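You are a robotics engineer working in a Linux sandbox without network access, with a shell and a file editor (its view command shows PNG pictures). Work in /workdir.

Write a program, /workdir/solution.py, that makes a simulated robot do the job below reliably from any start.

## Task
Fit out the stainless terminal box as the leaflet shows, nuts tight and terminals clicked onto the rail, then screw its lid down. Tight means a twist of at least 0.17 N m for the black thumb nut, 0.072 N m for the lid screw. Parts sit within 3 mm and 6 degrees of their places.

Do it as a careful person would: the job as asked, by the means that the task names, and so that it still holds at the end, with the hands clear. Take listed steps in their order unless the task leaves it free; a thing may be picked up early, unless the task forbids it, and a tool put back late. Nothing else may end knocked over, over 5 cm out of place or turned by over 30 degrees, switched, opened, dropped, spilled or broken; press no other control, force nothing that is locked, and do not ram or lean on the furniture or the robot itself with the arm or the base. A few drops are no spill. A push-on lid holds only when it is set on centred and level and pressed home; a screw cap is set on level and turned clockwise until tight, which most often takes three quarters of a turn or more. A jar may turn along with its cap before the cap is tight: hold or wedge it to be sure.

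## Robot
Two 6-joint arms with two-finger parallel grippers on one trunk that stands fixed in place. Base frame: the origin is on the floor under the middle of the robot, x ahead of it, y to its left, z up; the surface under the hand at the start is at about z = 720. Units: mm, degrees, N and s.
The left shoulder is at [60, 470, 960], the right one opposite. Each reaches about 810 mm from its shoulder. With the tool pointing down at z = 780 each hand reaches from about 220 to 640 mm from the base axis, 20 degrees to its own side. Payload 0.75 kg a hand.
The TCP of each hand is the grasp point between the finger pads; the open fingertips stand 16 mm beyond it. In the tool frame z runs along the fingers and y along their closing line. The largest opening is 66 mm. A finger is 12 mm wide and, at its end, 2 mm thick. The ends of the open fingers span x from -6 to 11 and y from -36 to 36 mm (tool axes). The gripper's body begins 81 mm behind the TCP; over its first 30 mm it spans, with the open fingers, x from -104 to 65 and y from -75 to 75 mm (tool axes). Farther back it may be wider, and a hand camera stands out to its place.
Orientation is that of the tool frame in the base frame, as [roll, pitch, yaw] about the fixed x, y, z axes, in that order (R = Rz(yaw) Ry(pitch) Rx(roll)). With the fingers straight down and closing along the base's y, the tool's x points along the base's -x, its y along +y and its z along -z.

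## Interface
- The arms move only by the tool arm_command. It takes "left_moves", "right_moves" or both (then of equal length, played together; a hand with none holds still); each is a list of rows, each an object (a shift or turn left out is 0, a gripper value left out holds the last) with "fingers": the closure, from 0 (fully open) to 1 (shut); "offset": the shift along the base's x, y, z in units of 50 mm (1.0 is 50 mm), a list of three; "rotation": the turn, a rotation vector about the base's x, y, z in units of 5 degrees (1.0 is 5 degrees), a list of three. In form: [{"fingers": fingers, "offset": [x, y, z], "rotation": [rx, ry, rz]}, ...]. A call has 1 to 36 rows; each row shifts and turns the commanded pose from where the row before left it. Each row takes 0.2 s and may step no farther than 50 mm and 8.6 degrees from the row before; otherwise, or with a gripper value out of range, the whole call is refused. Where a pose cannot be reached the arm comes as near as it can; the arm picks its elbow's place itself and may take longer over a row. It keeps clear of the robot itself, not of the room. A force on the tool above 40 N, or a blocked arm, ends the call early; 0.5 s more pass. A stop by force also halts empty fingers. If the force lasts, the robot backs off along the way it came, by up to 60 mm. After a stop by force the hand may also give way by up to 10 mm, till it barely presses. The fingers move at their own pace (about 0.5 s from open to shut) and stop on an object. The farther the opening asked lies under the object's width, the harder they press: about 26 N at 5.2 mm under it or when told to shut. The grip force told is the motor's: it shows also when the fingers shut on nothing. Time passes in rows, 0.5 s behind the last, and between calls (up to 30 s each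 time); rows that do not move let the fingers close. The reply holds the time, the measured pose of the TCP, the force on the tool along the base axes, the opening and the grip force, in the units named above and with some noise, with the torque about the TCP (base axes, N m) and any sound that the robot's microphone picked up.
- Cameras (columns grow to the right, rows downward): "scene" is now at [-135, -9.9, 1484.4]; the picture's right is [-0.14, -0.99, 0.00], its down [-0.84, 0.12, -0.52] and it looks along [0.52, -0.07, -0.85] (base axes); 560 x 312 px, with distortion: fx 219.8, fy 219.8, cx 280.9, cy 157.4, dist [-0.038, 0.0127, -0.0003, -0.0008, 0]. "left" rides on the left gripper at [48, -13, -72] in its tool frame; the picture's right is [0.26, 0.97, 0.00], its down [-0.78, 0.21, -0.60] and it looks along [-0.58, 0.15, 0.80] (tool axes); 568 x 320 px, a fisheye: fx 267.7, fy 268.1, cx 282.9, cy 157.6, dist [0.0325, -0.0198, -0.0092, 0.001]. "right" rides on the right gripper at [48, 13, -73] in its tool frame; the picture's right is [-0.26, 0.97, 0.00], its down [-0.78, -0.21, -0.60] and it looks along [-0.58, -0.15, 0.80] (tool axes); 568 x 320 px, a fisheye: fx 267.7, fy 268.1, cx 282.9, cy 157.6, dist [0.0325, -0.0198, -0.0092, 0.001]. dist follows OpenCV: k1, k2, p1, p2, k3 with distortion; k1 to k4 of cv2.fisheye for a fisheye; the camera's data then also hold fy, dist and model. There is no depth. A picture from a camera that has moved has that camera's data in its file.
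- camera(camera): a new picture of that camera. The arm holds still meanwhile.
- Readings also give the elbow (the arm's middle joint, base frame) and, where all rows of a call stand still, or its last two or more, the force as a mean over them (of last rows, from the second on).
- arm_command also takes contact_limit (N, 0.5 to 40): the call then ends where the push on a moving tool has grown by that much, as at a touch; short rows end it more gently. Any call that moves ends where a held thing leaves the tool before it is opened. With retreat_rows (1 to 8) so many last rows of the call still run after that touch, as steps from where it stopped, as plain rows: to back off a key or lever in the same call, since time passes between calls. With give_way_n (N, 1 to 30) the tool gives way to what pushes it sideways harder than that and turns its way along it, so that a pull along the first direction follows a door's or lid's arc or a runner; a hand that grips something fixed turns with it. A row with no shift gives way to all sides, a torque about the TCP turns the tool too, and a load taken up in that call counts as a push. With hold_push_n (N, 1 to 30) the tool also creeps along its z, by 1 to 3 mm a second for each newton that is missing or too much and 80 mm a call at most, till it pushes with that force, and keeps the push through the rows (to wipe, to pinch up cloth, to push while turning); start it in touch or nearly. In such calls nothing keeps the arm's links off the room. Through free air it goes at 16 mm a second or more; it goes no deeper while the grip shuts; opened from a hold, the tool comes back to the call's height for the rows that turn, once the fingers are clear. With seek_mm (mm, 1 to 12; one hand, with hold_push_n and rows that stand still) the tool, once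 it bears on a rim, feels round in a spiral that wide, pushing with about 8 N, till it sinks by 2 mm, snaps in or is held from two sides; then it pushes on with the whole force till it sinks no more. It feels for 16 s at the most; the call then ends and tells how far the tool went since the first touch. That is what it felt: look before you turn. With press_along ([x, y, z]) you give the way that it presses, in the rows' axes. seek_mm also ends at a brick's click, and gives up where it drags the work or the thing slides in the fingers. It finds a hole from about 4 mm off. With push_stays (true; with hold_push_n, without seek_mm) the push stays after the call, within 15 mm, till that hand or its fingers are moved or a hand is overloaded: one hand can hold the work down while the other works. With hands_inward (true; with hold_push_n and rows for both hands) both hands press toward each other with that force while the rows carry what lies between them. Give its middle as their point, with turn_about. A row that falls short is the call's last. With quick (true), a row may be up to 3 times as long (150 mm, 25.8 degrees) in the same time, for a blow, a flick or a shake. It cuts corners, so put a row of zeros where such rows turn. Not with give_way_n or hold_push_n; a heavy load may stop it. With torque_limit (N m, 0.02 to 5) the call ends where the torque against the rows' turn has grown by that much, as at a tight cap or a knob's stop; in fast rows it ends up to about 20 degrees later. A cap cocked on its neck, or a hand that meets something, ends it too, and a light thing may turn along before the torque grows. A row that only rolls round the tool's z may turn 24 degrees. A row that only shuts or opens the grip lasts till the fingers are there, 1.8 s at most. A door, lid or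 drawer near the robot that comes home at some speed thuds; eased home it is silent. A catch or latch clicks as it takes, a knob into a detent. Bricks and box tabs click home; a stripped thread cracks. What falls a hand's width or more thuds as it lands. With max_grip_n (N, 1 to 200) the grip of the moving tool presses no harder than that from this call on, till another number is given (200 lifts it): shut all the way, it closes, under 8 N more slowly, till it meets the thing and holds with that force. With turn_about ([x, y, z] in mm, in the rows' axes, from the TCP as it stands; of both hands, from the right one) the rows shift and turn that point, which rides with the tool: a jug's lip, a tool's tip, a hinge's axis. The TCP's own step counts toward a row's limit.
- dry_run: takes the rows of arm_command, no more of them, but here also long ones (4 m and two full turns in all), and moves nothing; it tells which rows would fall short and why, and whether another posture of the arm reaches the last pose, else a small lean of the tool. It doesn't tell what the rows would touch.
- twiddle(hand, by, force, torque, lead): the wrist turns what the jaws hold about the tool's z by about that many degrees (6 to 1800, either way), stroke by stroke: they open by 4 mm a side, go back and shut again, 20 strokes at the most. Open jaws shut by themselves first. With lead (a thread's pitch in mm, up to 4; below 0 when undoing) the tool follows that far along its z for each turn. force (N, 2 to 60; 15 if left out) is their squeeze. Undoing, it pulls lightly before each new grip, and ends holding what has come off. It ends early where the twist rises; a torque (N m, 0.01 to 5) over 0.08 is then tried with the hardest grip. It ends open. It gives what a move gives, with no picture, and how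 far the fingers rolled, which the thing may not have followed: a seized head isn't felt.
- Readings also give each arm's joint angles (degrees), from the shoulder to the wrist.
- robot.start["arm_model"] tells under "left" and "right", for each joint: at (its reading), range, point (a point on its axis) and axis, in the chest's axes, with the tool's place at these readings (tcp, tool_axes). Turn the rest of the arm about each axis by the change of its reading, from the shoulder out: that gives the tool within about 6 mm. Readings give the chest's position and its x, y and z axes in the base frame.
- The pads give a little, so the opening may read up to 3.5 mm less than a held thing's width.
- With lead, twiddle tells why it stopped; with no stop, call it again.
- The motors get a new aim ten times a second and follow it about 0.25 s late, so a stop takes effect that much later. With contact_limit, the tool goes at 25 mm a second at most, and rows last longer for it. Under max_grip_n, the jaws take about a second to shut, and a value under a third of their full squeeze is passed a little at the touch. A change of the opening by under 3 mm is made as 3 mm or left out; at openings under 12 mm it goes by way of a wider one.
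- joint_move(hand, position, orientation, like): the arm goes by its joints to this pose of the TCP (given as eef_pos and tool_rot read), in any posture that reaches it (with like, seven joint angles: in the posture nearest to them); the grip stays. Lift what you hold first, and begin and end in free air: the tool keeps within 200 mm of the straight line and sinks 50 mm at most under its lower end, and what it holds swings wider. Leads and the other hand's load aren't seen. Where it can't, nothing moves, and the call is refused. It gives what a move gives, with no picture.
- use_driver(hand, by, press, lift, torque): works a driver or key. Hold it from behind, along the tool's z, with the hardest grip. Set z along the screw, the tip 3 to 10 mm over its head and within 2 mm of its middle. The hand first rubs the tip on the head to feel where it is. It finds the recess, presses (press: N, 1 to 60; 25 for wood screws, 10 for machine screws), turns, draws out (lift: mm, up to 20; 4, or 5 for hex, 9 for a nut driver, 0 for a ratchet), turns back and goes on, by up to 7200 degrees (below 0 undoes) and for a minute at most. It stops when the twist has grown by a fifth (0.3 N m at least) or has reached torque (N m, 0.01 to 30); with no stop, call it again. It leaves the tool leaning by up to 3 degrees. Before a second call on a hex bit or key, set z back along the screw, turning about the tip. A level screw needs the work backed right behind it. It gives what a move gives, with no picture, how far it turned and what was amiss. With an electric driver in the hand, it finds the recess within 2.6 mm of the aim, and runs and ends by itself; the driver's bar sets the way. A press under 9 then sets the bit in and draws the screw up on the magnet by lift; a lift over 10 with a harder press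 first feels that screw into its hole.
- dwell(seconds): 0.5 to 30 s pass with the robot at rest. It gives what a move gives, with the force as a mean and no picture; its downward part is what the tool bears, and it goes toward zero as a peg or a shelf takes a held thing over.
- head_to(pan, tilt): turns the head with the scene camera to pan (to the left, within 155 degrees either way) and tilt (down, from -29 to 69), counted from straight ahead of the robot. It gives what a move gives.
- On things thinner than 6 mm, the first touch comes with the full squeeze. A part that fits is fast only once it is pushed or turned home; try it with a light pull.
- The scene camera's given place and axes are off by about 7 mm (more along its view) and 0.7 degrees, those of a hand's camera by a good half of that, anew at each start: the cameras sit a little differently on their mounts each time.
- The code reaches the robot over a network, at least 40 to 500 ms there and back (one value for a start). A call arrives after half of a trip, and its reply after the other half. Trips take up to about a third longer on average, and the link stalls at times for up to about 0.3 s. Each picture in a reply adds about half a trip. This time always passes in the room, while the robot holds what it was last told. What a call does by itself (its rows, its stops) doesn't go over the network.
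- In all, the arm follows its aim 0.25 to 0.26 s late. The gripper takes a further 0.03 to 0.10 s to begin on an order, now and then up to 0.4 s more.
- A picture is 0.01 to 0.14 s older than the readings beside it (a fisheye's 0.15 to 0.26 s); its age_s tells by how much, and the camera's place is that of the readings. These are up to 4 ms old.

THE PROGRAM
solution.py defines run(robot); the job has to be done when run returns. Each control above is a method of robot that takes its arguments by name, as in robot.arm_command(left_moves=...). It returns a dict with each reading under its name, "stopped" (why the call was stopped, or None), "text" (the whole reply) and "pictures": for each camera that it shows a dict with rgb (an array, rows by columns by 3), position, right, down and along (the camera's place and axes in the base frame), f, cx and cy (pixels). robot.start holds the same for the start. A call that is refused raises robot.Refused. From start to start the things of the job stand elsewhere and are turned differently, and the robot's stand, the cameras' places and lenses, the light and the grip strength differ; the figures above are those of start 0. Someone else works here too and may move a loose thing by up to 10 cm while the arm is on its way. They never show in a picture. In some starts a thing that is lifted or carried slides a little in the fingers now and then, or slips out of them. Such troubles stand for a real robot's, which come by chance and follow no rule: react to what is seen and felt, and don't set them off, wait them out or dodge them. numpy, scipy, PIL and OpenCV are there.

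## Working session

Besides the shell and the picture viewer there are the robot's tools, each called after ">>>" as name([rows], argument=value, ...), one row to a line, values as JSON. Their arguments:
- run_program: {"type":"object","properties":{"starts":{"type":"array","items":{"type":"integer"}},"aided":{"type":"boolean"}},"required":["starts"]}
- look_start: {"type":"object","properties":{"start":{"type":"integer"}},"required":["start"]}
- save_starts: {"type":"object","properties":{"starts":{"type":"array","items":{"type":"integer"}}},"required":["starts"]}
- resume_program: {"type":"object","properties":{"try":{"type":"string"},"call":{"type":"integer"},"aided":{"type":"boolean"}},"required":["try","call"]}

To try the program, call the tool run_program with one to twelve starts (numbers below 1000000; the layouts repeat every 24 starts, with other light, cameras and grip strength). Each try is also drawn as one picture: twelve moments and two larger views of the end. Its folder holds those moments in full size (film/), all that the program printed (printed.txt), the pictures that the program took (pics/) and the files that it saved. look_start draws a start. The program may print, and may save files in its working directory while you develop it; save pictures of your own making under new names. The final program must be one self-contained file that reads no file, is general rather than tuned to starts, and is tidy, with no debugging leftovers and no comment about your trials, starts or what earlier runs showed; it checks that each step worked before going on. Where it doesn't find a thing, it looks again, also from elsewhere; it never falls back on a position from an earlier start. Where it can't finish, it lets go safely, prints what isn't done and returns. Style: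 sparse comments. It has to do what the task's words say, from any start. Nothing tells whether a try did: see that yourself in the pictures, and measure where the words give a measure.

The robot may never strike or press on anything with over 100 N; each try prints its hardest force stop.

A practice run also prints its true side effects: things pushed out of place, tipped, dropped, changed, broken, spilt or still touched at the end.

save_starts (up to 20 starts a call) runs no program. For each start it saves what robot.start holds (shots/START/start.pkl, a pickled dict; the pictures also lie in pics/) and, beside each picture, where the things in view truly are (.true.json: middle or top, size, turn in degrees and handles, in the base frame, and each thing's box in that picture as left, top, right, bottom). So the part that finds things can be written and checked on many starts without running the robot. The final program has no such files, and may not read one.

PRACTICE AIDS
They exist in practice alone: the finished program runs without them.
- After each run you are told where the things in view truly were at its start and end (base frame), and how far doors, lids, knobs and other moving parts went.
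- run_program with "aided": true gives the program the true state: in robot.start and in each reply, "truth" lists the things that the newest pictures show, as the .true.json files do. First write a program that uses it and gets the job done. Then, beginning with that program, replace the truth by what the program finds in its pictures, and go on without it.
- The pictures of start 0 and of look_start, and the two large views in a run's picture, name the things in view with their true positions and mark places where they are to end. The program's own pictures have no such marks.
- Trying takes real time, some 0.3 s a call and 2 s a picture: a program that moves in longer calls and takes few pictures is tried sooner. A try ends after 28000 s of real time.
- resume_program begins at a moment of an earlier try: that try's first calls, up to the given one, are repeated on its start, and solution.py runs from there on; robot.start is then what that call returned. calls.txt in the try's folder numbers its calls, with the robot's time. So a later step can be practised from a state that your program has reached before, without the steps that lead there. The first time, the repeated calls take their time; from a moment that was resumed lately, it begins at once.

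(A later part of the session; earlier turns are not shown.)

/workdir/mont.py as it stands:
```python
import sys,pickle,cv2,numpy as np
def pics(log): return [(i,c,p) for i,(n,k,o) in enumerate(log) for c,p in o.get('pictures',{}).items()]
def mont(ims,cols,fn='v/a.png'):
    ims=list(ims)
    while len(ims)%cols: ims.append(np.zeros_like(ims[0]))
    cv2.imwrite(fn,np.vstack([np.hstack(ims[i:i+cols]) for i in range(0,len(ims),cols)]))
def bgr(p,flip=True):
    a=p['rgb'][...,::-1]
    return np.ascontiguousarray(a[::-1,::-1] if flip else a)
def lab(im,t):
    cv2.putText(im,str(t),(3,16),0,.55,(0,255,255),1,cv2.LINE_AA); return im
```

```bash
cd /workdir; cat shapes0.py; cat t9.py; cat t8.py; cat id1.py; ls runs; ls runs/005_start0 | head; ls shots/0 shots/0/pics
```

```text
from ba import *
S=dict(t_l=24,t_w=6,t_f=4.5,t_fw=6,t_h=32.5,t_cu=8,t_cv=8,
 n_r=12,n_h=28,n_k=15,n_hr=7,n_hole=3.5,
 p_l=94,p_w=50,p_t=2,p_hx=80,p_hy=0,p_hr=4,p_bx=32,p_by0=36,p_by1=48,p_bh=20,p_sx0=-60,p_sx1=54,p_sy0=-44,p_sy1=-32,
 r_l=92,r_w=17.5,r_iw=12.5,r_h=15,r_t=1.5,r_px0=-64,r_px1=-59,r_pw=17,r_ph=34,r_hx=80,r_hr=4,
 l_l=124,l_w=79,l_h=10,l_hx=110,l_hy=65,l_hr=3,l_wx0=38,l_wx1=95,l_wy=50,l_kx=23,l_ky=7,l_kz0=17,l_kz1=37,
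 b_l=120,b_w=75,b_h=72,b_t=1.5,b_nx0=33,b_nx1=63,b_nz=42,b_hx=110,b_hy=65,b_hr=2.7,b_c=8,b_cz=72,b_cz0=62,b_sx=80,b_sy=0,b_sr=3,b_sz=35,b_fz=2,b_px=80,b_py=40,b_pr=5,b_pz=8,
 j_g=1,j_w=12,j_l=26,j_h=14,
 s_l=70,s_w=10,s_h=16,s_p=40,s_r=2.3)
def terminal(s):
    l,w,f,h=s['t_l'],s['t_w'],s['t_f'],s['t_h']
    return Model([prism([(-l,f),(l,f),(l,h-s['t_cv']),(l-s['t_cu'],h),(-l+s['t_cu'],h),(-l,h-s['t_cv'])],-w,w,'yzx')]+[block(-w,w,k*l,k*(l-s['t_fw']),0,f,'foot') for k in(-1,1)])
def nut(s): return Model([cylinder(0,0,s['n_r'],s['n_k'],s['n_h'],n=24),cylinder(0,0,s['n_hr'],0,s['n_k'])],[decal(circle(0,0,s['n_hole']),s['n_h'])])
def plate(s):
    return Model([block(-s['p_l'],s['p_l'],-s['p_w'],s['p_w'],0,s['p_t']),block(-s['p_bx'],s['p_bx'],s['p_by0'],s['p_by1'],s['p_t'],s['p_bh'],'bar')],
     [decal(circle(k*s['p_hx'],s['p_hy'],s['p_hr']),s['p_t'],tag='hole') for k in(-1,1)]+[decal(rect(s['p_sx0'],s['p_sx1'],s['p_sy0'],s['p_sy1']),s['p_t'],tag='strip')],4)
def rail(s):
    l,w,i,h,t=[s['r_'+k] for k in('l','w','iw','h','t')]
    return Model([block(-l,l,-i,i,0,t)]+[block(-l,l,k*i,k*(i+t),0,h-t) for k in(-1,1)]+[block(-l,l,k*i,k*w,h-t,h) for k in(-1,1)]+[block(s['r_px0'],s['r_px1'],-s['r_pw'],s['r_pw'],h,s['r_ph'],'part')],
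      [decal(circle(k*s['r_hx'],0,s['r_hr']),t,tag='hole') for k in(-1,1)],3)
def lid(s):
    h=s['l_h']
    return Model([block(-s['l_l'],s['l_l'],-s['l_w'],s['l_w'],0,h),block(-s['l_kx'],s['l_kx'],-s['l_ky'],s['l_ky'],s['l_kz0'],s['l_kz1'],'knob')],
     [decal(circle(a*s['l_hx'],b*s['l_hy'],s['l_hr']),h,tag='hole') for a in(-1,1) for b in(-1,1)]+[decal(rect(k*s['l_wx0'],k*s['l_wx1'],-s['l_wy'],s['l_wy']),h,tag='win') for k in(-1,1)],4)
def box(s):
    l,w,h,t,n0,n1,nz=[s['b_'+k] for k in('l','w','h','t','nx0','nx1','nz')]
    so=[block(-l,l,-w,w,0,s['b_fz'],'floor'),block(-l,l,w-t,w,0,h),block(-l,l,-w,-w+t,0,nz),block(-n0,n0,-w,-w+t,nz,h)]; mk=[]
    for k in(-1,1):
        so+=[block(k*l,k*(l-t),-w,w,0,h),block(k*n1,k*l,-w,-w+t,nz,h),cylinder(k*s['b_sx'],s['b_sy'],s['b_sr'],s['b_pz'],s['b_sz'],tag='stud',n=8),cylinder(k*s['b_sx'],s['b_sy'],s['b_pr'],s['b_fz'],s['b_pz'],tag='post',n=12)]
        for j in(-1,1):
            x,y,c=k*s['b_hx'],j*s['b_hy'],s['b_c']; g,jw,jl,jh=[s['j_'+q] for q in'g w l h'.split()]
            so+=[block(x-c,x+c,y-c,y+c,s['b_cz0'],s['b_cz'],'corner'),cylinder(k*s['b_px'],s['b_sy']+j*s['b_py'],s['b_pr'],s['b_fz'],s['b_pz'],tag='post',n=12),
              block(k*(l+g),k*(l+g+jw),j*(w-jl),j*(w+g+jw),0,jh,'jig'),block(k*(l-jl),k*(l+g),j*(w+g),j*(w+g+jw),0,jh,'jig')]
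            mk+=[decal(circle(x,y,s['b_hr'],12),s['b_cz'],tag='hole')]
    return Model(so,mk,4)
def strip(s):
    return Model([block(-s['s_l'],s['s_l'],-s['s_w'],s['s_w'],0,s['s_h'])],[decal(circle(k*s['s_p'],0,s['s_r'],12),s['s_h']) for k in(-1.5,-.5,.5,1.5)],3)
B=dict(t=terminal,n=nut,p=plate,r=rail,l=lid,b=box,s=strip)
from shapes0 import *
from mont import *
import json
for f in('005_start0','004_start0'):
  L=pickle.load(open(f'runs/{f}/log.pkl','rb'))
  for i,(n,k,o) in enumerate(L):
    ex=[l for l in o['text'].split('\n') if not l.startswith(('time','left_','right_','chest','head','taken','truth')) and 'allow' not in l]
    if ex: print(i,str(ex)[:420])
views,O,S=pickle.load(open('ba2.pkl','rb')); S['b_cz0']=60
m=box(S); keep=(m.P[:,2]>70)|(m.tags=='jig')
import ba
out=[]
for s in range(24):
    d=pickle.load(open(f'shots/{s}/start.pkl','rb')); p=d['pictures']['scene']; C=campose(p)
    def pr(Q):
        x=Q[...,:2]/Q[...,2:]; r2=(x*x).sum(-1,keepdims=True); k=p['dist']; return x*(1+k[0]*r2+k[1]*r2*r2)*p['f']+[p['cx'],p['cy']]
    T=[t for t in json.load(open(f'shots/{s}/pics/000_scene.true.json'))['things'] if 'box' in t and t['size'][1]<49 and t['size'][0]<50]
    W=np.array([t['centre'] for t in T]); U=np.array([[(t['box'][0]+t['box'][2])/2,(t['box'][1]+t['box'][3])/2] for t in T])
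    from scipy.optimize import least_squares
    x=least_squares(lambda x:np.r_[(pr(apply(inv(nudge(C,x)),W))-U).ravel()*2,x/[5,5,5,.6,.6,.6]],np.zeros(6),loss='cauchy').x; C=nudge(C,x)
    X,Y=np.meshgrid(np.arange(900,150,-2.5),np.arange(400,-650,-2.5),indexing='ij')
    U=pr(apply(inv(C),np.stack([X,Y,X*0+720],-1))).astype(np.float32)
    im=cv2.remap(p['rgb'][...,::-1],U[...,0],U[...,1],cv2.INTER_CUBIC)
    I=prep(p['rgb']); gx,gy=cv2.Sobel(I,-1,1,0)/8,cv2.Sobel(I,-1,0,1)/8
    best=(0,)
    T0=pose([480,0,720],turn([0,0,-90])); e=apply(inv(T0),C[:3,3]); vis=m.entry(e,m.P-e)>.9995; P=m.P[vis][::3]; D=m.T[vis][::3]
    g=np.stack(np.meshgrid(np.arange(380,640,4.),np.arange(-160,200,4.),[720.]),-1).reshape(-1,1,3)
    for yaw in range(-106,-73,2):
        R=turn([0,0,yaw]); u=pr(apply(inv(C),g+P@R.T)); u0=pr(apply(inv(C),[480,0,720]+P@R.T)); t=unit(pr(apply(inv(C),[480,0,720]+(P+D)@R.T))-u0)
        iu=np.clip(u.round().astype(int),0,[559,311]); a=gx[iu[...,1],iu[...,0]]; b=gy[iu[...,1],iu[...,0]]
        sc=(np.minimum(np.linalg.norm(-a*t[:,1:]+b*t[:,:1],axis=-1),10)-np.minimum(np.linalg.norm(a*t[:,:1]+b*t[:,1:],axis=-1),10)).mean(1); j=sc.argmax()
        if sc[j]>best[0]: best=(sc[j],g[j,0],yaw)
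    Tb=pose(best[1],turn([0,0,best[2]]))
    H=apply(Tb,[[a*108,b*63,0] for a in(-1,1) for b in(-1,1)])
    print(s,round(best[0],1),best[1][:2],best[2],'holes L',np.hypot(H[:,0]-60,H[:,1]-470).round(),'R',np.hypot(H[:,0]-60,H[:,1]+470).round())
    q=apply(Tb,[[a*120,b*75,0] for a,b in((-1,-1),(1,-1),(1,1),(-1,1))]); cv2.polylines(im,[np.c_[(400-q[:,1])/2.5,(900-q[:,0])/2.5].astype(np.int32)],True,(0,0,255))
    out.append(lab(im,s))
mont(out[:20],4)
from shapes0 import *
from mont import *
import xlib as X
L=pickle.load(open('runs/006_start0/log.pkl','rb'))
CAL={'right':np.array([[-1.7,0.36,0.38,3.98,-0.55,-2.78],[0.08,1.87,-1.53,0.14,0.26,-0.06],[0,-0.01,-0.03,0.11,0.14,-0.31],[1.78,0.48,2.06,0.25,-0.32,0.43]]),
'left':np.array([[0.84,-0.31,-0.09,-2.65,1.41,-3.37],[-0.52,1.74,-3.74,-0.31,-0.16,-0.06],[0,0.01,-0.04,-0.29,-0.17,0.03],[0.07,-0.36,0.35,-0.14,0.2,0]])}
def tool(o,h):
    T=pose(o[h+'_eef_pos'],Rotation.from_euler('xyz',o[h+'_tool_rot'],degrees=True).as_matrix()); q=X.ik(h,T[:3,3],T[:3,:3]); c=CAL[h]
    return nudge(np.eye(4),c[3])@pose(*X.fk(h,q+np.radians(c[0]+c[2]*[0,7,3,0,0,0]))),T
def rect_view(i,ax,w,u0,u1,v0,v1,s,g):
    p=L[i][2]['pictures']['right']; o=L[i-1][2]
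    Tr,Tn=tool(o,'right'); C=Tr@nudge(np.eye(4),CAL['right'][1])@inv(Tn)@campose(p); Tl,_=tool(o,'left')
    Uu,Vv=np.meshgrid(np.arange(u0,u1,1/s),np.arange(v0,v1,1/s))
    P=arrange(np.c_[Uu.ravel(),Vv.ravel(),np.full(Uu.size,w)],ax)
    U=proj(apply(inv(C)@Tl,P)).astype(np.float32).reshape(*Uu.shape,2)
    im=cv2.remap((255*(p['rgb'][...,::-1]/255)**.6).astype(np.uint8),U[...,0],U[...,1],cv2.INTER_CUBIC)
    for u in range(u0,u1,g):
        cv2.putText(im,str(u),(int((u-u0)*s)-8,im.shape[0]-4),0,.35,(0,255,255))
        for v in range(v0,v1,g): cv2.circle(im,(int((u-u0)*s),int((v-v0)*s)),1,(0,0,255) if u and v else (0,255,0),-1)
    for v in range(v0,v1,g): cv2.putText(im,str(v),(0,int((v-v0)*s)+4),0,.35,(0,255,255))
    print(i,apply(inv(Tl),C[:3,3]))
    return im
mont([rect_view(25,'xzy',-35,-60,80,-100,30,6,10),rect_view(28,'yzx',10,-80,60,-100,30,6,10),rect_view(6,'xzy',0,-140,140,-220,40,3,20),rect_view(18,'yzx',0,-140,140,-220,40,3,20)],2)
from xlib import *
from mont import mont
def qmeas(o,h):
    q=getq(o,h); p=np.array(o[h+'_eef_pos']); R=Rot.from_euler('xyz',o[h+'_tool_rot'],degrees=True).as_matrix()
    def res(x):
        p1,R1=fk(h,x); return np.r_[(p1-p)/.06,Rot.from_matrix(R1@R.T).as_rotvec(degrees=True)/.03,np.degrees(x-q)/.03]
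    x=q.copy(); r=res(x); J=np.stack([(res(x+e*1e-5)-r)/1e-5 for e in np.eye(6)],1); x=x-np.linalg.lstsq(J,r,rcond=None)[0]
    return np.degrees(x),res(x)
if __name__=='__main__':
  ims=[]
  for s in (0,7):
    rec=pickle.load(open(f'runs/007_start{s}/rec.pkl','rb'))
    for h in('left','right'):
        Q=np.array([qmeas(o,h)[0] for t,seq,o in rec]); RS=np.array([qmeas(o,h)[1] for t,seq,o in rec]); print(s,h,'res',RS.std(0),RS.mean(0))
        C=[];c=None
        for t,seq,o in rec:
            if seq: c=np.degrees(seq[-1][h])
            C.append(c)
        C=np.array(C); n=len(rec)//2
        for k in (0,n):
            print([rec[k+i][2]['time'] for i in range(9)]); 
            if s==0: print((Q-C)[k:k+9].T)
            for j in range(6):
                im=np.full((200,260,3),255,np.uint8); c0=C[k+1,j]-.5
                f=lambda a,b:(int(170+70*a),int(100-70*b))
                for g in np.arange(-2,2,.5): cv2.line(im,f(g,-2),f(g,2),(210,210,210)); cv2.line(im,f(-3,g),f(3,g),(210,210,210) if g else (0,0,0))
                P=[f(C[i,j]-c0,Q[i,j]-c0) for i in range(k,k+40)]
                P=[(x,int(100+(y-100)*.7)) for x,y in P]
                for a,b in zip(P,P[1:]): cv2.line(im,a,b,(255,0,0),1,cv2.LINE_AA); cv2.circle(im,b,2,(0,0,255),-1)
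                cv2.rectangle(im,(0,0),(259,199),0); ims.append(im)
  mont(ims,6)
003_start1
004_start0
005_start0
006_start0
006_start1
006_start2
007_start0
007_start7
008_start0
calls.txt
film
film.png
log.pkl
pics
printed.txt
solution.py
shots/0:
pics
start.pkl

shots/0/pics:
000_left.json
000_left.png
000_left.true.json
000_right.json
000_right.png
000_right.true.json
000_scene.json
000_scene.png
000_scene.true.json
```

View /workdir/start0/pics/000_scene.png

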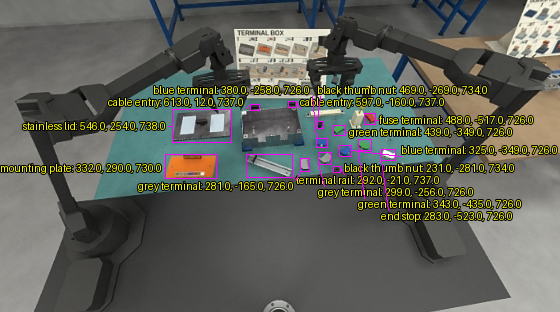

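```bash
cd /workdir; ls runs/005_start0/pics runs/004_start0/pics; cat g2.py; cat t5.py; cat id2.py id3.py id4.py; cat shots/0/pics/000_scene.true.json | head -60; cat solution.py
```

```text
runs/004_start0/pics:
000_left.json
000_left.png
000_right.json
000_right.png
000_scene.json
000_scene.png
009_right.json
009_right.png
011_right.json
011_right.png
014_right.json
014_right.png
016_right.json
016_right.png
018_right.json
018_right.png
020_right.json
020_right.png
023_right.json
023_right.png
025_right.json
025_right.png
027_right.json
027_right.png

runs/005_start0/pics:
000_left.json
000_left.png
000_right.json
000_right.png
000_scene.json
000_scene.png
008_right.json
008_right.png
011_right.json
011_right.png
015_right.json
015_right.png
019_right.json
019_right.png
022_right.json
022_right.png
029_right.json
029_right.png
032_right.json
032_right.png
036_right.json
036_right.png
042_right.json
042_right.png
045_right.json
045_right.png
049_right.json
049_right.png
055_right.json
055_right.png
061_right.json
061_right.png
064_right.json
064_right.png
070_right.json
070_right.png
074_right.json
074_right.png
080_right.json
080_right.png
086_right.json
086_right.png
093_left.json
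093_left.png
099_left.json
099_left.png
105_left.json
105_left.png
111_left.json
111_left.png
117_left.json
117_left.png
123_left.json
123_left.png
128_left.json
128_left.png
134_left.json
134_left.png
140_left.json
140_left.png
143_left.json
143_left.png
144_right.json
144_right.png
147_left.json
147_left.png
148_right.json
148_right.png
150_left.json
150_left.png
151_right.json
151_right.png
153_left.json
153_left.png
154_right.json
154_right.png
from g1 import *
S2=d[2]; print({k:round(v,2) for k,v in S2.items()})
S=dict(S2); S.update(e_l=19,e_y0=-7.5,e_y1=0,e_y2=4.5,e_y3=13.5,e_h=34,e_h0=25,e_c=14.5,e_gr=7.5,e_gz=14,e_gy=-13.5,
 w_r=4,w_h=4.5,w_s=2,w_l=17.5, h_a=16,h_h=80,h_bx=32,h_by=20,h_bz=6,h_r=14,h_z0=115,h_z1=215, s_l=70,s_w=10,s_h=13,s_p=36,s_r=2.2)
def entry(s):
    l,c=s['e_l'],s['e_c']
    return Model([block(-l,l,s['e_y0'],s['e_y1'],0,s['e_h0']),block(-c,c,s['e_y1'],s['e_y2'],0,s['e_h']),block(-l,l,s['e_y2'],s['e_y3'],0,s['e_h']),cylinder(0,s['e_gz'],s['e_gr'],s['e_gy'],s['e_y0'],'xzy')],step=1)
def screw(s): return Model([cylinder(0,0,s['w_r'],0,s['w_h']),cylinder(0,0,s['w_s'],-s['w_l'],0,n=12)],step=1)
def holder(s):
    a=s['h_a']; return Model([block(-a,a,-a,a,s['h_bz'],s['h_h']),block(-s['h_bx'],s['h_bx'],-s['h_by'],s['h_by'],0,s['h_bz'])],step=3)
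B.update(e=entry,w=screw,h=holder)
def tri(obs):
    A=np.zeros((3,3));b=np.zeros(3)
    for i,u in obs:
        C=views[i]['C']; r=C[:3,:3]@unproj([567-u[0],319-u[1]])[0]; M=np.eye(3)-np.outer(r,r); A+=M; b+=M@C[:3,3]
    return np.linalg.solve(A,b)
def onz(i,u,z):
    C=views[i]['C']; r=C[:3,:3]@unproj([567-u[0],319-u[1]])[0]; return C[:3,3]+r*(z-C[2,3])/r[2]
if __name__=='__main__':
    print([v['id'] for v in views])
    # strip: holes seen in view 7 (id 24), 10 (id 35)
    print(tri([(7,(1387-1136,455-320)),(10,(1490-1136,707-640))]),tri([(7,(1317-1136,472-320)),(10,(1430-1136,716-640))]),tri([(7,(1459-1136,438-320)),(8,(305,772-640))]),tri([(10,(1366-1136,727-640)),(11,(228,1103-960))]))
    print('holder',onz(8,(465,886-640),720),onz(8,(513,858-640),720),onz(8,(408,818-640),720),onz(7,(1567-1136,596-320),720),onz(7,(1547-1136,520-320),726))
    print('screw',onz(7,(1441-1136,523-320),724),onz(7,(1427-1136,558-320),722))
from shapes0 import *
from mont import *
import xlib as X
from scipy.optimize import least_squares
L=pickle.load(open('runs/005_start0/log.pkl','rb'))
views,O,S=pickle.load(open('ba2.pkl','rb'))
def chain(h,q):
    R=X.Rz(q[0]); A=[EZ,R@EY]; P=[X.SH[h],X.SH[h]]
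    R=R@X.Ry(q[1]); p=X.SH[h]+R@[59.55,0,300]; A.append(R@EY); P.append(p)
    R=R@X.Ry(q[2]); p=p+R@[0,0,300]; A.append(R@EZ); P.append(p)
    R=R@X.Rz(q[3]); A.append(R@EY); P.append(p)
    R=R@X.Ry(q[4]); A.append(R@EZ); P.append(p)
    R=R@X.Rz(q[5]); return np.array(A),np.array(P),pose(p+R@[0,0,199.8],R)
def grav(h,q):
    A,P,T=chain(h,q)
    ms=[(1,.8,P[1]*.3+P[2]*.7),(2,.74,P[2]*.45+P[3]*.55),(4,.3,apply(T,[0,0,-150])),(5,.6,apply(T,[-24,0,-100]))]
    return np.array([sum(m*9.81*A[j]@np.cross(c-P[j],-EZ)/1000 for k,m,c in ms if k>=j) for j in range(6)])
for c in('right','left'):
    D=[]
    for v in views:
        i=v['id'][0]
        if v['id'][1]!=c: continue
        o=L[max(i-1,0)][2]; q=X.getq(o,c); p=L[i][2]['pictures'][c]
        T=pose(o[c+'_eef_pos'],Rotation.from_euler('xyz',o[c+'_tool_rot'],degrees=True).as_matrix())
        qp=X.getq([l for l in L[:max(i-2,1)] if l[0]!='camera'][-1][2],c)
        D.append((i,q,campose(p),v['C'],grav(c,q),np.sign(q-qp),T))
    print('fk check',np.array([gap(chain(c,d[1])[2],d[6]) for d in D]).std(0), 'mount',np.array([(inv(d[6])@d[2])[:3,3] for d in D]).std(0))
    def pred(x,d,mode):
        dq=x[:6]+(x[12:18]*d[4] if mode>0 else 0)+(x[18:24]*d[5] if mode>1 else 0)
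        return (nudge(np.eye(4),x[24:30]) if mode>2 else np.eye(4))@chain(c,d[1]+np.radians(dq))[2]@nudge(np.eye(4),x[6:12])@inv(chain(c,d[1])[2])@d[2]
    sig=np.r_[[3]*6,[3]*3,[.5]*3,[3]*6,[1]*6,[3]*3,[.5]*3]
    for mode in range(4):
        s=least_squares(lambda x:np.concatenate([gap(pred(x,d,mode),d[3])/[.7,.7,.7,.2,.2,.2] for d in D]+[x/sig]),np.zeros(30),loss='soft_l1')
        E=np.array([gap(d[3],pred(s.x,d,mode)) for d in D])
        print(c,mode,'mad',1.48*np.median(abs(E),axis=0)); print(s.x.reshape(5,6)[:mode+2])
        if mode==1:
            for d,e in zip(D,E): print('  ',d[0],e,np.degrees(d[1]).round(),d[4][1:],d[5].astype(int))
from id1 import *
def jac(h,q):
    p,R=fk(h,q); J=[]
    for e in np.eye(6):
        p1,R1=fk(h,q+e*1e-5); J.append(np.r_[(p1-p)/1e-5/1000,Rot.from_matrix(R1@R.T).as_rotvec()/1e-5])
    return np.array(J).T
if __name__=='__main__':
  ims=[]
  for s in (0,7):
    rec=pickle.load(open(f'runs/007_start{s}/rec.pkl','rb'))
    for h in('left','right'):
        Q=np.array([qmeas(o,h)[0] for t,seq,o in rec]); C=[];c=None
        for t,seq,o in rec:
            if seq: c=np.degrees(seq[-1][h])
            C.append(c)
        C=np.array(C); n=len(rec)//2
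        TQ=np.array([jac(h,np.radians(q)).T@np.r_[o[h+'_ft_force'],o[h+'_torque']] for q,(t,seq,o) in zip(Q,rec)])
        for k in (0,n):
            for j in range(6):
                im=np.full((200,260,3),255,np.uint8); e=(C-Q)[k:k+n,j]; m=np.median(e); sc=[25,25,30,300,300,600][j]
                f=lambda a,b:(int(130+100*(a-m)),int(100-sc*b))
                for g in np.arange(-12,12,.5): cv2.line(im,f(g,-20),f(g,20),(210,210,210) if g else 0)
                cv2.line(im,(0,100),(260,100),0)
                for i in range(n): cv2.circle(im,f(e[i],TQ[k+i,j]),2,{'stair':(0,0,255),'pulse':(255,0,0),'dither':(0,160,0)}.get(rec[k+i][0],(0,0,0)),-1)
                cv2.rectangle(im,(0,0),(259,199),0); cv2.putText(im,'%.2f'%m,(3,14),0,.5,0); ims.append(im)
  mont(ims,6)
from id2 import *
np.set_printoptions(precision=2,suppress=True,linewidth=200)
for s in (0,7):
    rec=pickle.load(open(f'runs/007_start{s}/rec.pkl','rb')); n=len(rec)//2
    for h,k in(('right',0),('left',n)):
        print(s,h)
        for i in range(k+14,k+40):
            t,seq,o=rec[i]; q=qmeas(o,h)[0]; c=seq[-1][h]; p,R=fk(h,c); p1,R1=fk(h,np.radians(q))
            if s==0 or h=='right': print(np.degrees(c)-q,p-p1,Rot.from_matrix(R@R1.T).as_rotvec(degrees=True),o[h+'_ft_force'],o['time'])
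from id2 import *
np.set_printoptions(precision=2,suppress=True,linewidth=200)
rec=pickle.load(open(f'runs/008_start0/rec.pkl','rb')); h='right'; q0=None
for t,k,o in rec:
    q=qmeas(o,h)[0]; p=np.array(o[h+'_eef_pos'])
    if q0 is None: q0,p0,t0=q,p,o['time']
    F=o.get(h+'_mean force',o[h+'_ft_force'])
    extra=[l for l in o['text'].split('\n') if not l.startswith(('left','right_','time','chest','head','right joints'))]
    print('%-8s %.1f'%(t,o['time']-t0),' '.join('%4.1f'%v for v in p-p0),'|',' '.join('%d'%round(v*100) for v in q-q0),'|',*F,*extra); q0,p0,t0=q,p,o['time']
{"time_s": 0.0, "things": [{"name": "mounting plate", "centre": [332.0, 290.0, 730.0], "size": [188.0, 100.0, 21.0], "yaw": -96.0, "tilt": 0, "foot_top_z": [720.0, 741.0], "box": [165, 154, 216, 178]}, {"name": "terminal rail", "centre": [292.0, -21.0, 737.0], "size": [184.0, 35.0, 34.0], "yaw": -120.0, "tilt": 0, "foot_top_z": [720.0, 754.0], "box": [246, 154, 292, 177]}, {"name": "cable entry", "centre": [613.0, 12.0, 737.0], "size": [38.0, 27.0, 34.0], "yaw": 84.0, "tilt": 0, "foot_top_z": [720.0, 754.0], "box": [250, 104, 259, 110]}, {"name": "cable entry", "centre": [597.0, -160.0, 737.0], "size": [38.0, 27.0, 34.0], "yaw": -101.0, "tilt": 0, "foot_top_z": [720.0, 754.0], "box": [288, 101, 296, 107]}, {"name": "stainless lid", "centre": [546.0, 254.0, 738.0], "size": [248.0, 158.0, 37.0], "yaw": -92.0, "tilt": 0, "foot_top_z": [720.0, 757.0], "box": [172, 109, 231, 142]}, {"name": "black thumb nut", "centre": [231.0, -281.0, 734.0], "size": [24.0, 24.0, 28.0], "yaw": 161.0, "tilt": 0, "foot_top_z": [720.0, 748.0], "box": [333, 166, 340, 172]}, {"name": "black thumb nut", "centre": [469.0, -269.0, 734.0], "size": [24.0, 24.0, 28.0], "yaw": -42.0, "tilt": 0, "foot_top_z": [720.0, 748.0], "box":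 [317, 121, 323, 128]}, {"name": "green terminal", "centre": [439.0, -349.0, 726.0], "size": [12.0, 48.0, 33.0], "yaw": 27.0, "tilt": 90, "foot_top_z": [720.0, 732.0], "box": [333, 125, 345, 135]}, {"name": "grey terminal", "centre": [281.0, -165.0, 726.0], "size": [12.0, 48.0, 33.0], "yaw": 86.0, "tilt": 90, "foot_top_z": [720.0, 732.0], "box": [300, 158, 309, 171]}, {"name": "grey terminal", "centre": [299.0, -256.0, 726.0], "size": [12.0, 48.0, 33.0], "yaw": -145.0, "tilt": 90, "foot_top_z": [720.0, 732.0], "box": [318, 152, 331, 164]}, {"name": "grey terminal", "centre": [212.0, -548.0, 726.0], "size": [12.0, 48.0, 33.0], "yaw": -169.0, "tilt": 90, "foot_top_z": [720.0, 732.0]}, {"name": "blue terminal", "centre": [380.0, -258.0, 726.0], "size": [12.0, 48.0, 33.0], "yaw": 166.0, "tilt": 90, "foot_top_z": [720.0, 732.0], "box": [316, 138, 327, 147]}, {"name": "blue terminal", "centre": [325.0, -349.0, 726.0], "size": [12.0, 48.0, 33.0], "yaw": -151.0, "tilt": 90, "foot_top_z": [720.0, 732.0], "box": [339, 145, 351, 156]}, {"name": "fuse terminal", "centre": [488.0, -517.0, 726.0], "size": [12.0, 48.0, 33.0], "yaw": -72.0, "tilt": 90, "foot_top_z": [720.0, 732.0], "box": [364, 113, 375, 124]}, {"name": "green terminal", "centre": [343.0, -435.0, 726.0], "size": [12.0, 48.0, 33.0], "yaw": 135.0, "tilt": 90, "foot_top_z": [720.0, 732.0], "box": [358, 139, 371, 150]}, {"name": "end stop", "centre": [283.0, -523.0, 726.0], "size": [12.0, 48.0, 33.0], "yaw": 142.0, "tilt": 90, "foot_top_z": [720.0, 732.0], "box": [381, 149, 395, 160]}]}import sys; sys.path.insert(0,'/workdir')
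from xlib import *
def run(robot):
    x=X(robot); rec=[]; h='right'
    def do(tag,name='arm_command',**k):
        o=x.call(name,**k); rec.append((tag,k,o)); return o
    row=lambda p=(0,0,0),r=(0,0,0):{'offset':[float(v)/50 for v in p],'rotation':[float(v)/5 for v in r]}
    x.go('right',[330,-200,990],ori(0),frm='cmd'); x.go('right',[430,-140,880],ori(0),frm='cmd')
    for i in range(8): do('zero',right_moves=[row()])
    for i in range(8): do('tiny',right_moves=[row((0,0,.01))])
    for i in range(8): do('tiny3',right_moves=[row((0,0,.01))]+[row()]*3)
    for i in range(20): do('down.7',right_moves=[row((0,0,-.7))])
    for i in range(12): do('down.7+3',right_moves=[row((0,0,-.7))]+[row()]*3)
    for i in range(12): do('down2/4',right_moves=[row((0,0,-.5))]*4)
    for i in range(8): do('down.7cl',right_moves=[row((0,0,-.7))],contact_limit=10)
    for i in range(10): do('up3',right_moves=[row((0,0,3))])
    for i in range(16): do('y.7',right_moves=[row((0,.7,0))])
    for i in range(16): do('x.7',right_moves=[row((.7,0,0))])
    for i in range(8):
        do('jm','joint_move',hand=h,position=[430+i*.7,-140,880],orientation=[180,0,180])
    for i in range(3): do('zero',right_moves=[row()])
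    for i in range(3): do('gw',right_moves=[row((0,0,-1))],give_way_n=20)
    for i in range(3): do('zero',right_moves=[row()])
    for i in range(3): do('tl',right_moves=[row(r=(0,0,5))],torque_limit=1)
    for i in range(3): do('zero',right_moves=[row()])
    do('tw','twiddle',hand=h,by=360,lead=1,torque=.2)
    for i in range(3): do('zero',right_moves=[row()])
    do('hp',right_moves=[row()]*2,hold_push_n=3,press_along=[0,0,1])
    for i in range(3): do('zero',right_moves=[row()])
    pickle.dump(rec,open('rec.pkl','wb'))
```

```bash
cd /workdir; python3 -c "
from mont import *
import pickle
L=pickle.load(open('runs/005_start0/log.pkl','rb'))
P=pics(L)
print([(i,c) for i,c,p in P])
mont([lab(bgr(p),i) for i,c,p in P[3:15]],3,'v/a.png')
mont([lab(bgr(p),i) for i,c,p in P[15:30]],3,'v/b.png')
"; cat > /tmp/x.py <<E
import pickle
d=pickle.load(open('/workdir/shots/0/start.pkl','rb'))
print(d.keys()); print(d['text']); print(d['arm_model']['right'])
E
python3 /tmp/x.py
```

```text
[(0, 'scene'), (0, 'right'), (0, 'left'), (7, 'right'), (10, 'right'), (13, 'right'), (16, 'right'), (19, 'right'), (24, 'right'), (27, 'right'), (30, 'right'), (35, 'right'), (38, 'right'), (41, 'right'), (46, 'right'), (51, 'right'), (54, 'right'), (59, 'right'), (62, 'right'), (67, 'right'), (72, 'right'), (78, 'left'), (83, 'left'), (88, 'left'), (93, 'left'), (98, 'left'), (103, 'left'), (108, 'left'), (113, 'left'), (118, 'left'), (121, 'left'), (122, 'right'), (124, 'left'), (125, 'right'), (127, 'left'), (128, 'right'), (130, 'left'), (131, 'right')]
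dict_keys(['stopped', 'text', 'time', 'left_eef_pos', 'left_tool_rot', 'left_ft_force', 'left_torque', 'left_gripper_width', 'left_grip_force', 'left_joint angles', 'left_elbow', 'right_eef_pos', 'right_tool_rot', 'right_ft_force', 'right_torque', 'right_gripper_width', 'right_grip_force', 'right_joint angles', 'right_elbow', 'chest position', 'chest axes', 'head pan, tilt', 'pictures', 'arm_model'])
time: 0.0
left_eef_pos: [344.8, 77.5, 1015.2]
left_tool_rot: [179.0, -0.8, 179.8]
left_ft_force: [-0.3, 0.7, 1.1]
left_torque: [0.02, 0.0, 0.0]
left_gripper_width: 66.1
left_grip_force: 0.0
left_joint angles: [54.0, 27.2, 0.0, 59.9, 0.1, 94.2, 53.8]
left_elbow: [171.9, 316.0, 1200.0]
right_eef_pos: [353.7, -222.7, 1029.8]
right_tool_rot: [-179.2, -0.8, -180.0]
right_ft_force: [-0.4, 0.3, 0.2]
right_torque: [0.0, 0.04, -0.02]
right_gripper_width: 66.1
right_grip_force: 0.2
right_joint angles: [40.1, 5.6, 0.0, 88.8, 0.0, 86.7, 40.0]
right_elbow: [127.9, -413.0, 1253.1]
chest position: [-0.0, 0.0, 960.1]
chest axes: [[1.0, 0.0, 0.0], [0.0, 1.0, 0.0], [0.0, 0.0, 1.0]]
head pan, tilt: [-7.8, 58.4]
{'at': [40.12, 5.63, 0.0, 88.8, -0.03, 86.74, 40.04], 'range': [[-175.0, 175.0], [-104.0, 70.0], [0.0, 0.0], [2.0, 178.0], [-175.0, 175.0], [-105.0, 126.0], [-175.0, 175.0]], 'point': [[60.0, -470.0, -48.0], [60.0, -470.0, 0.0], [60.0, -470.0, 0.0], [127.8, -412.9, 292.7], [280.3, -284.4, 277.3], [356.6, -220.1, 269.5], [354.9, -221.5, 164.8]], 'axis': [[0.0, 0.0, 1.0], [-0.6443, 0.7647, 0.0], [0.0, 0.0, 0.0], [-0.6443, 0.7647, 0.0], [0.7625, 0.6424, -0.0773], [-0.6444, 0.7647, -0.0005], [-0.0154, -0.0136, -0.9998]], 'slides': [False, False, False, False, False, False, False], 'tcp': [353.6, -222.8, 69.8], 'tool_axes': [[-0.9999, -0.0004, 0.0146], [-0.0006, 0.9999, -0.0136], [-0.0146, -0.0136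, -0.9998]]}
```

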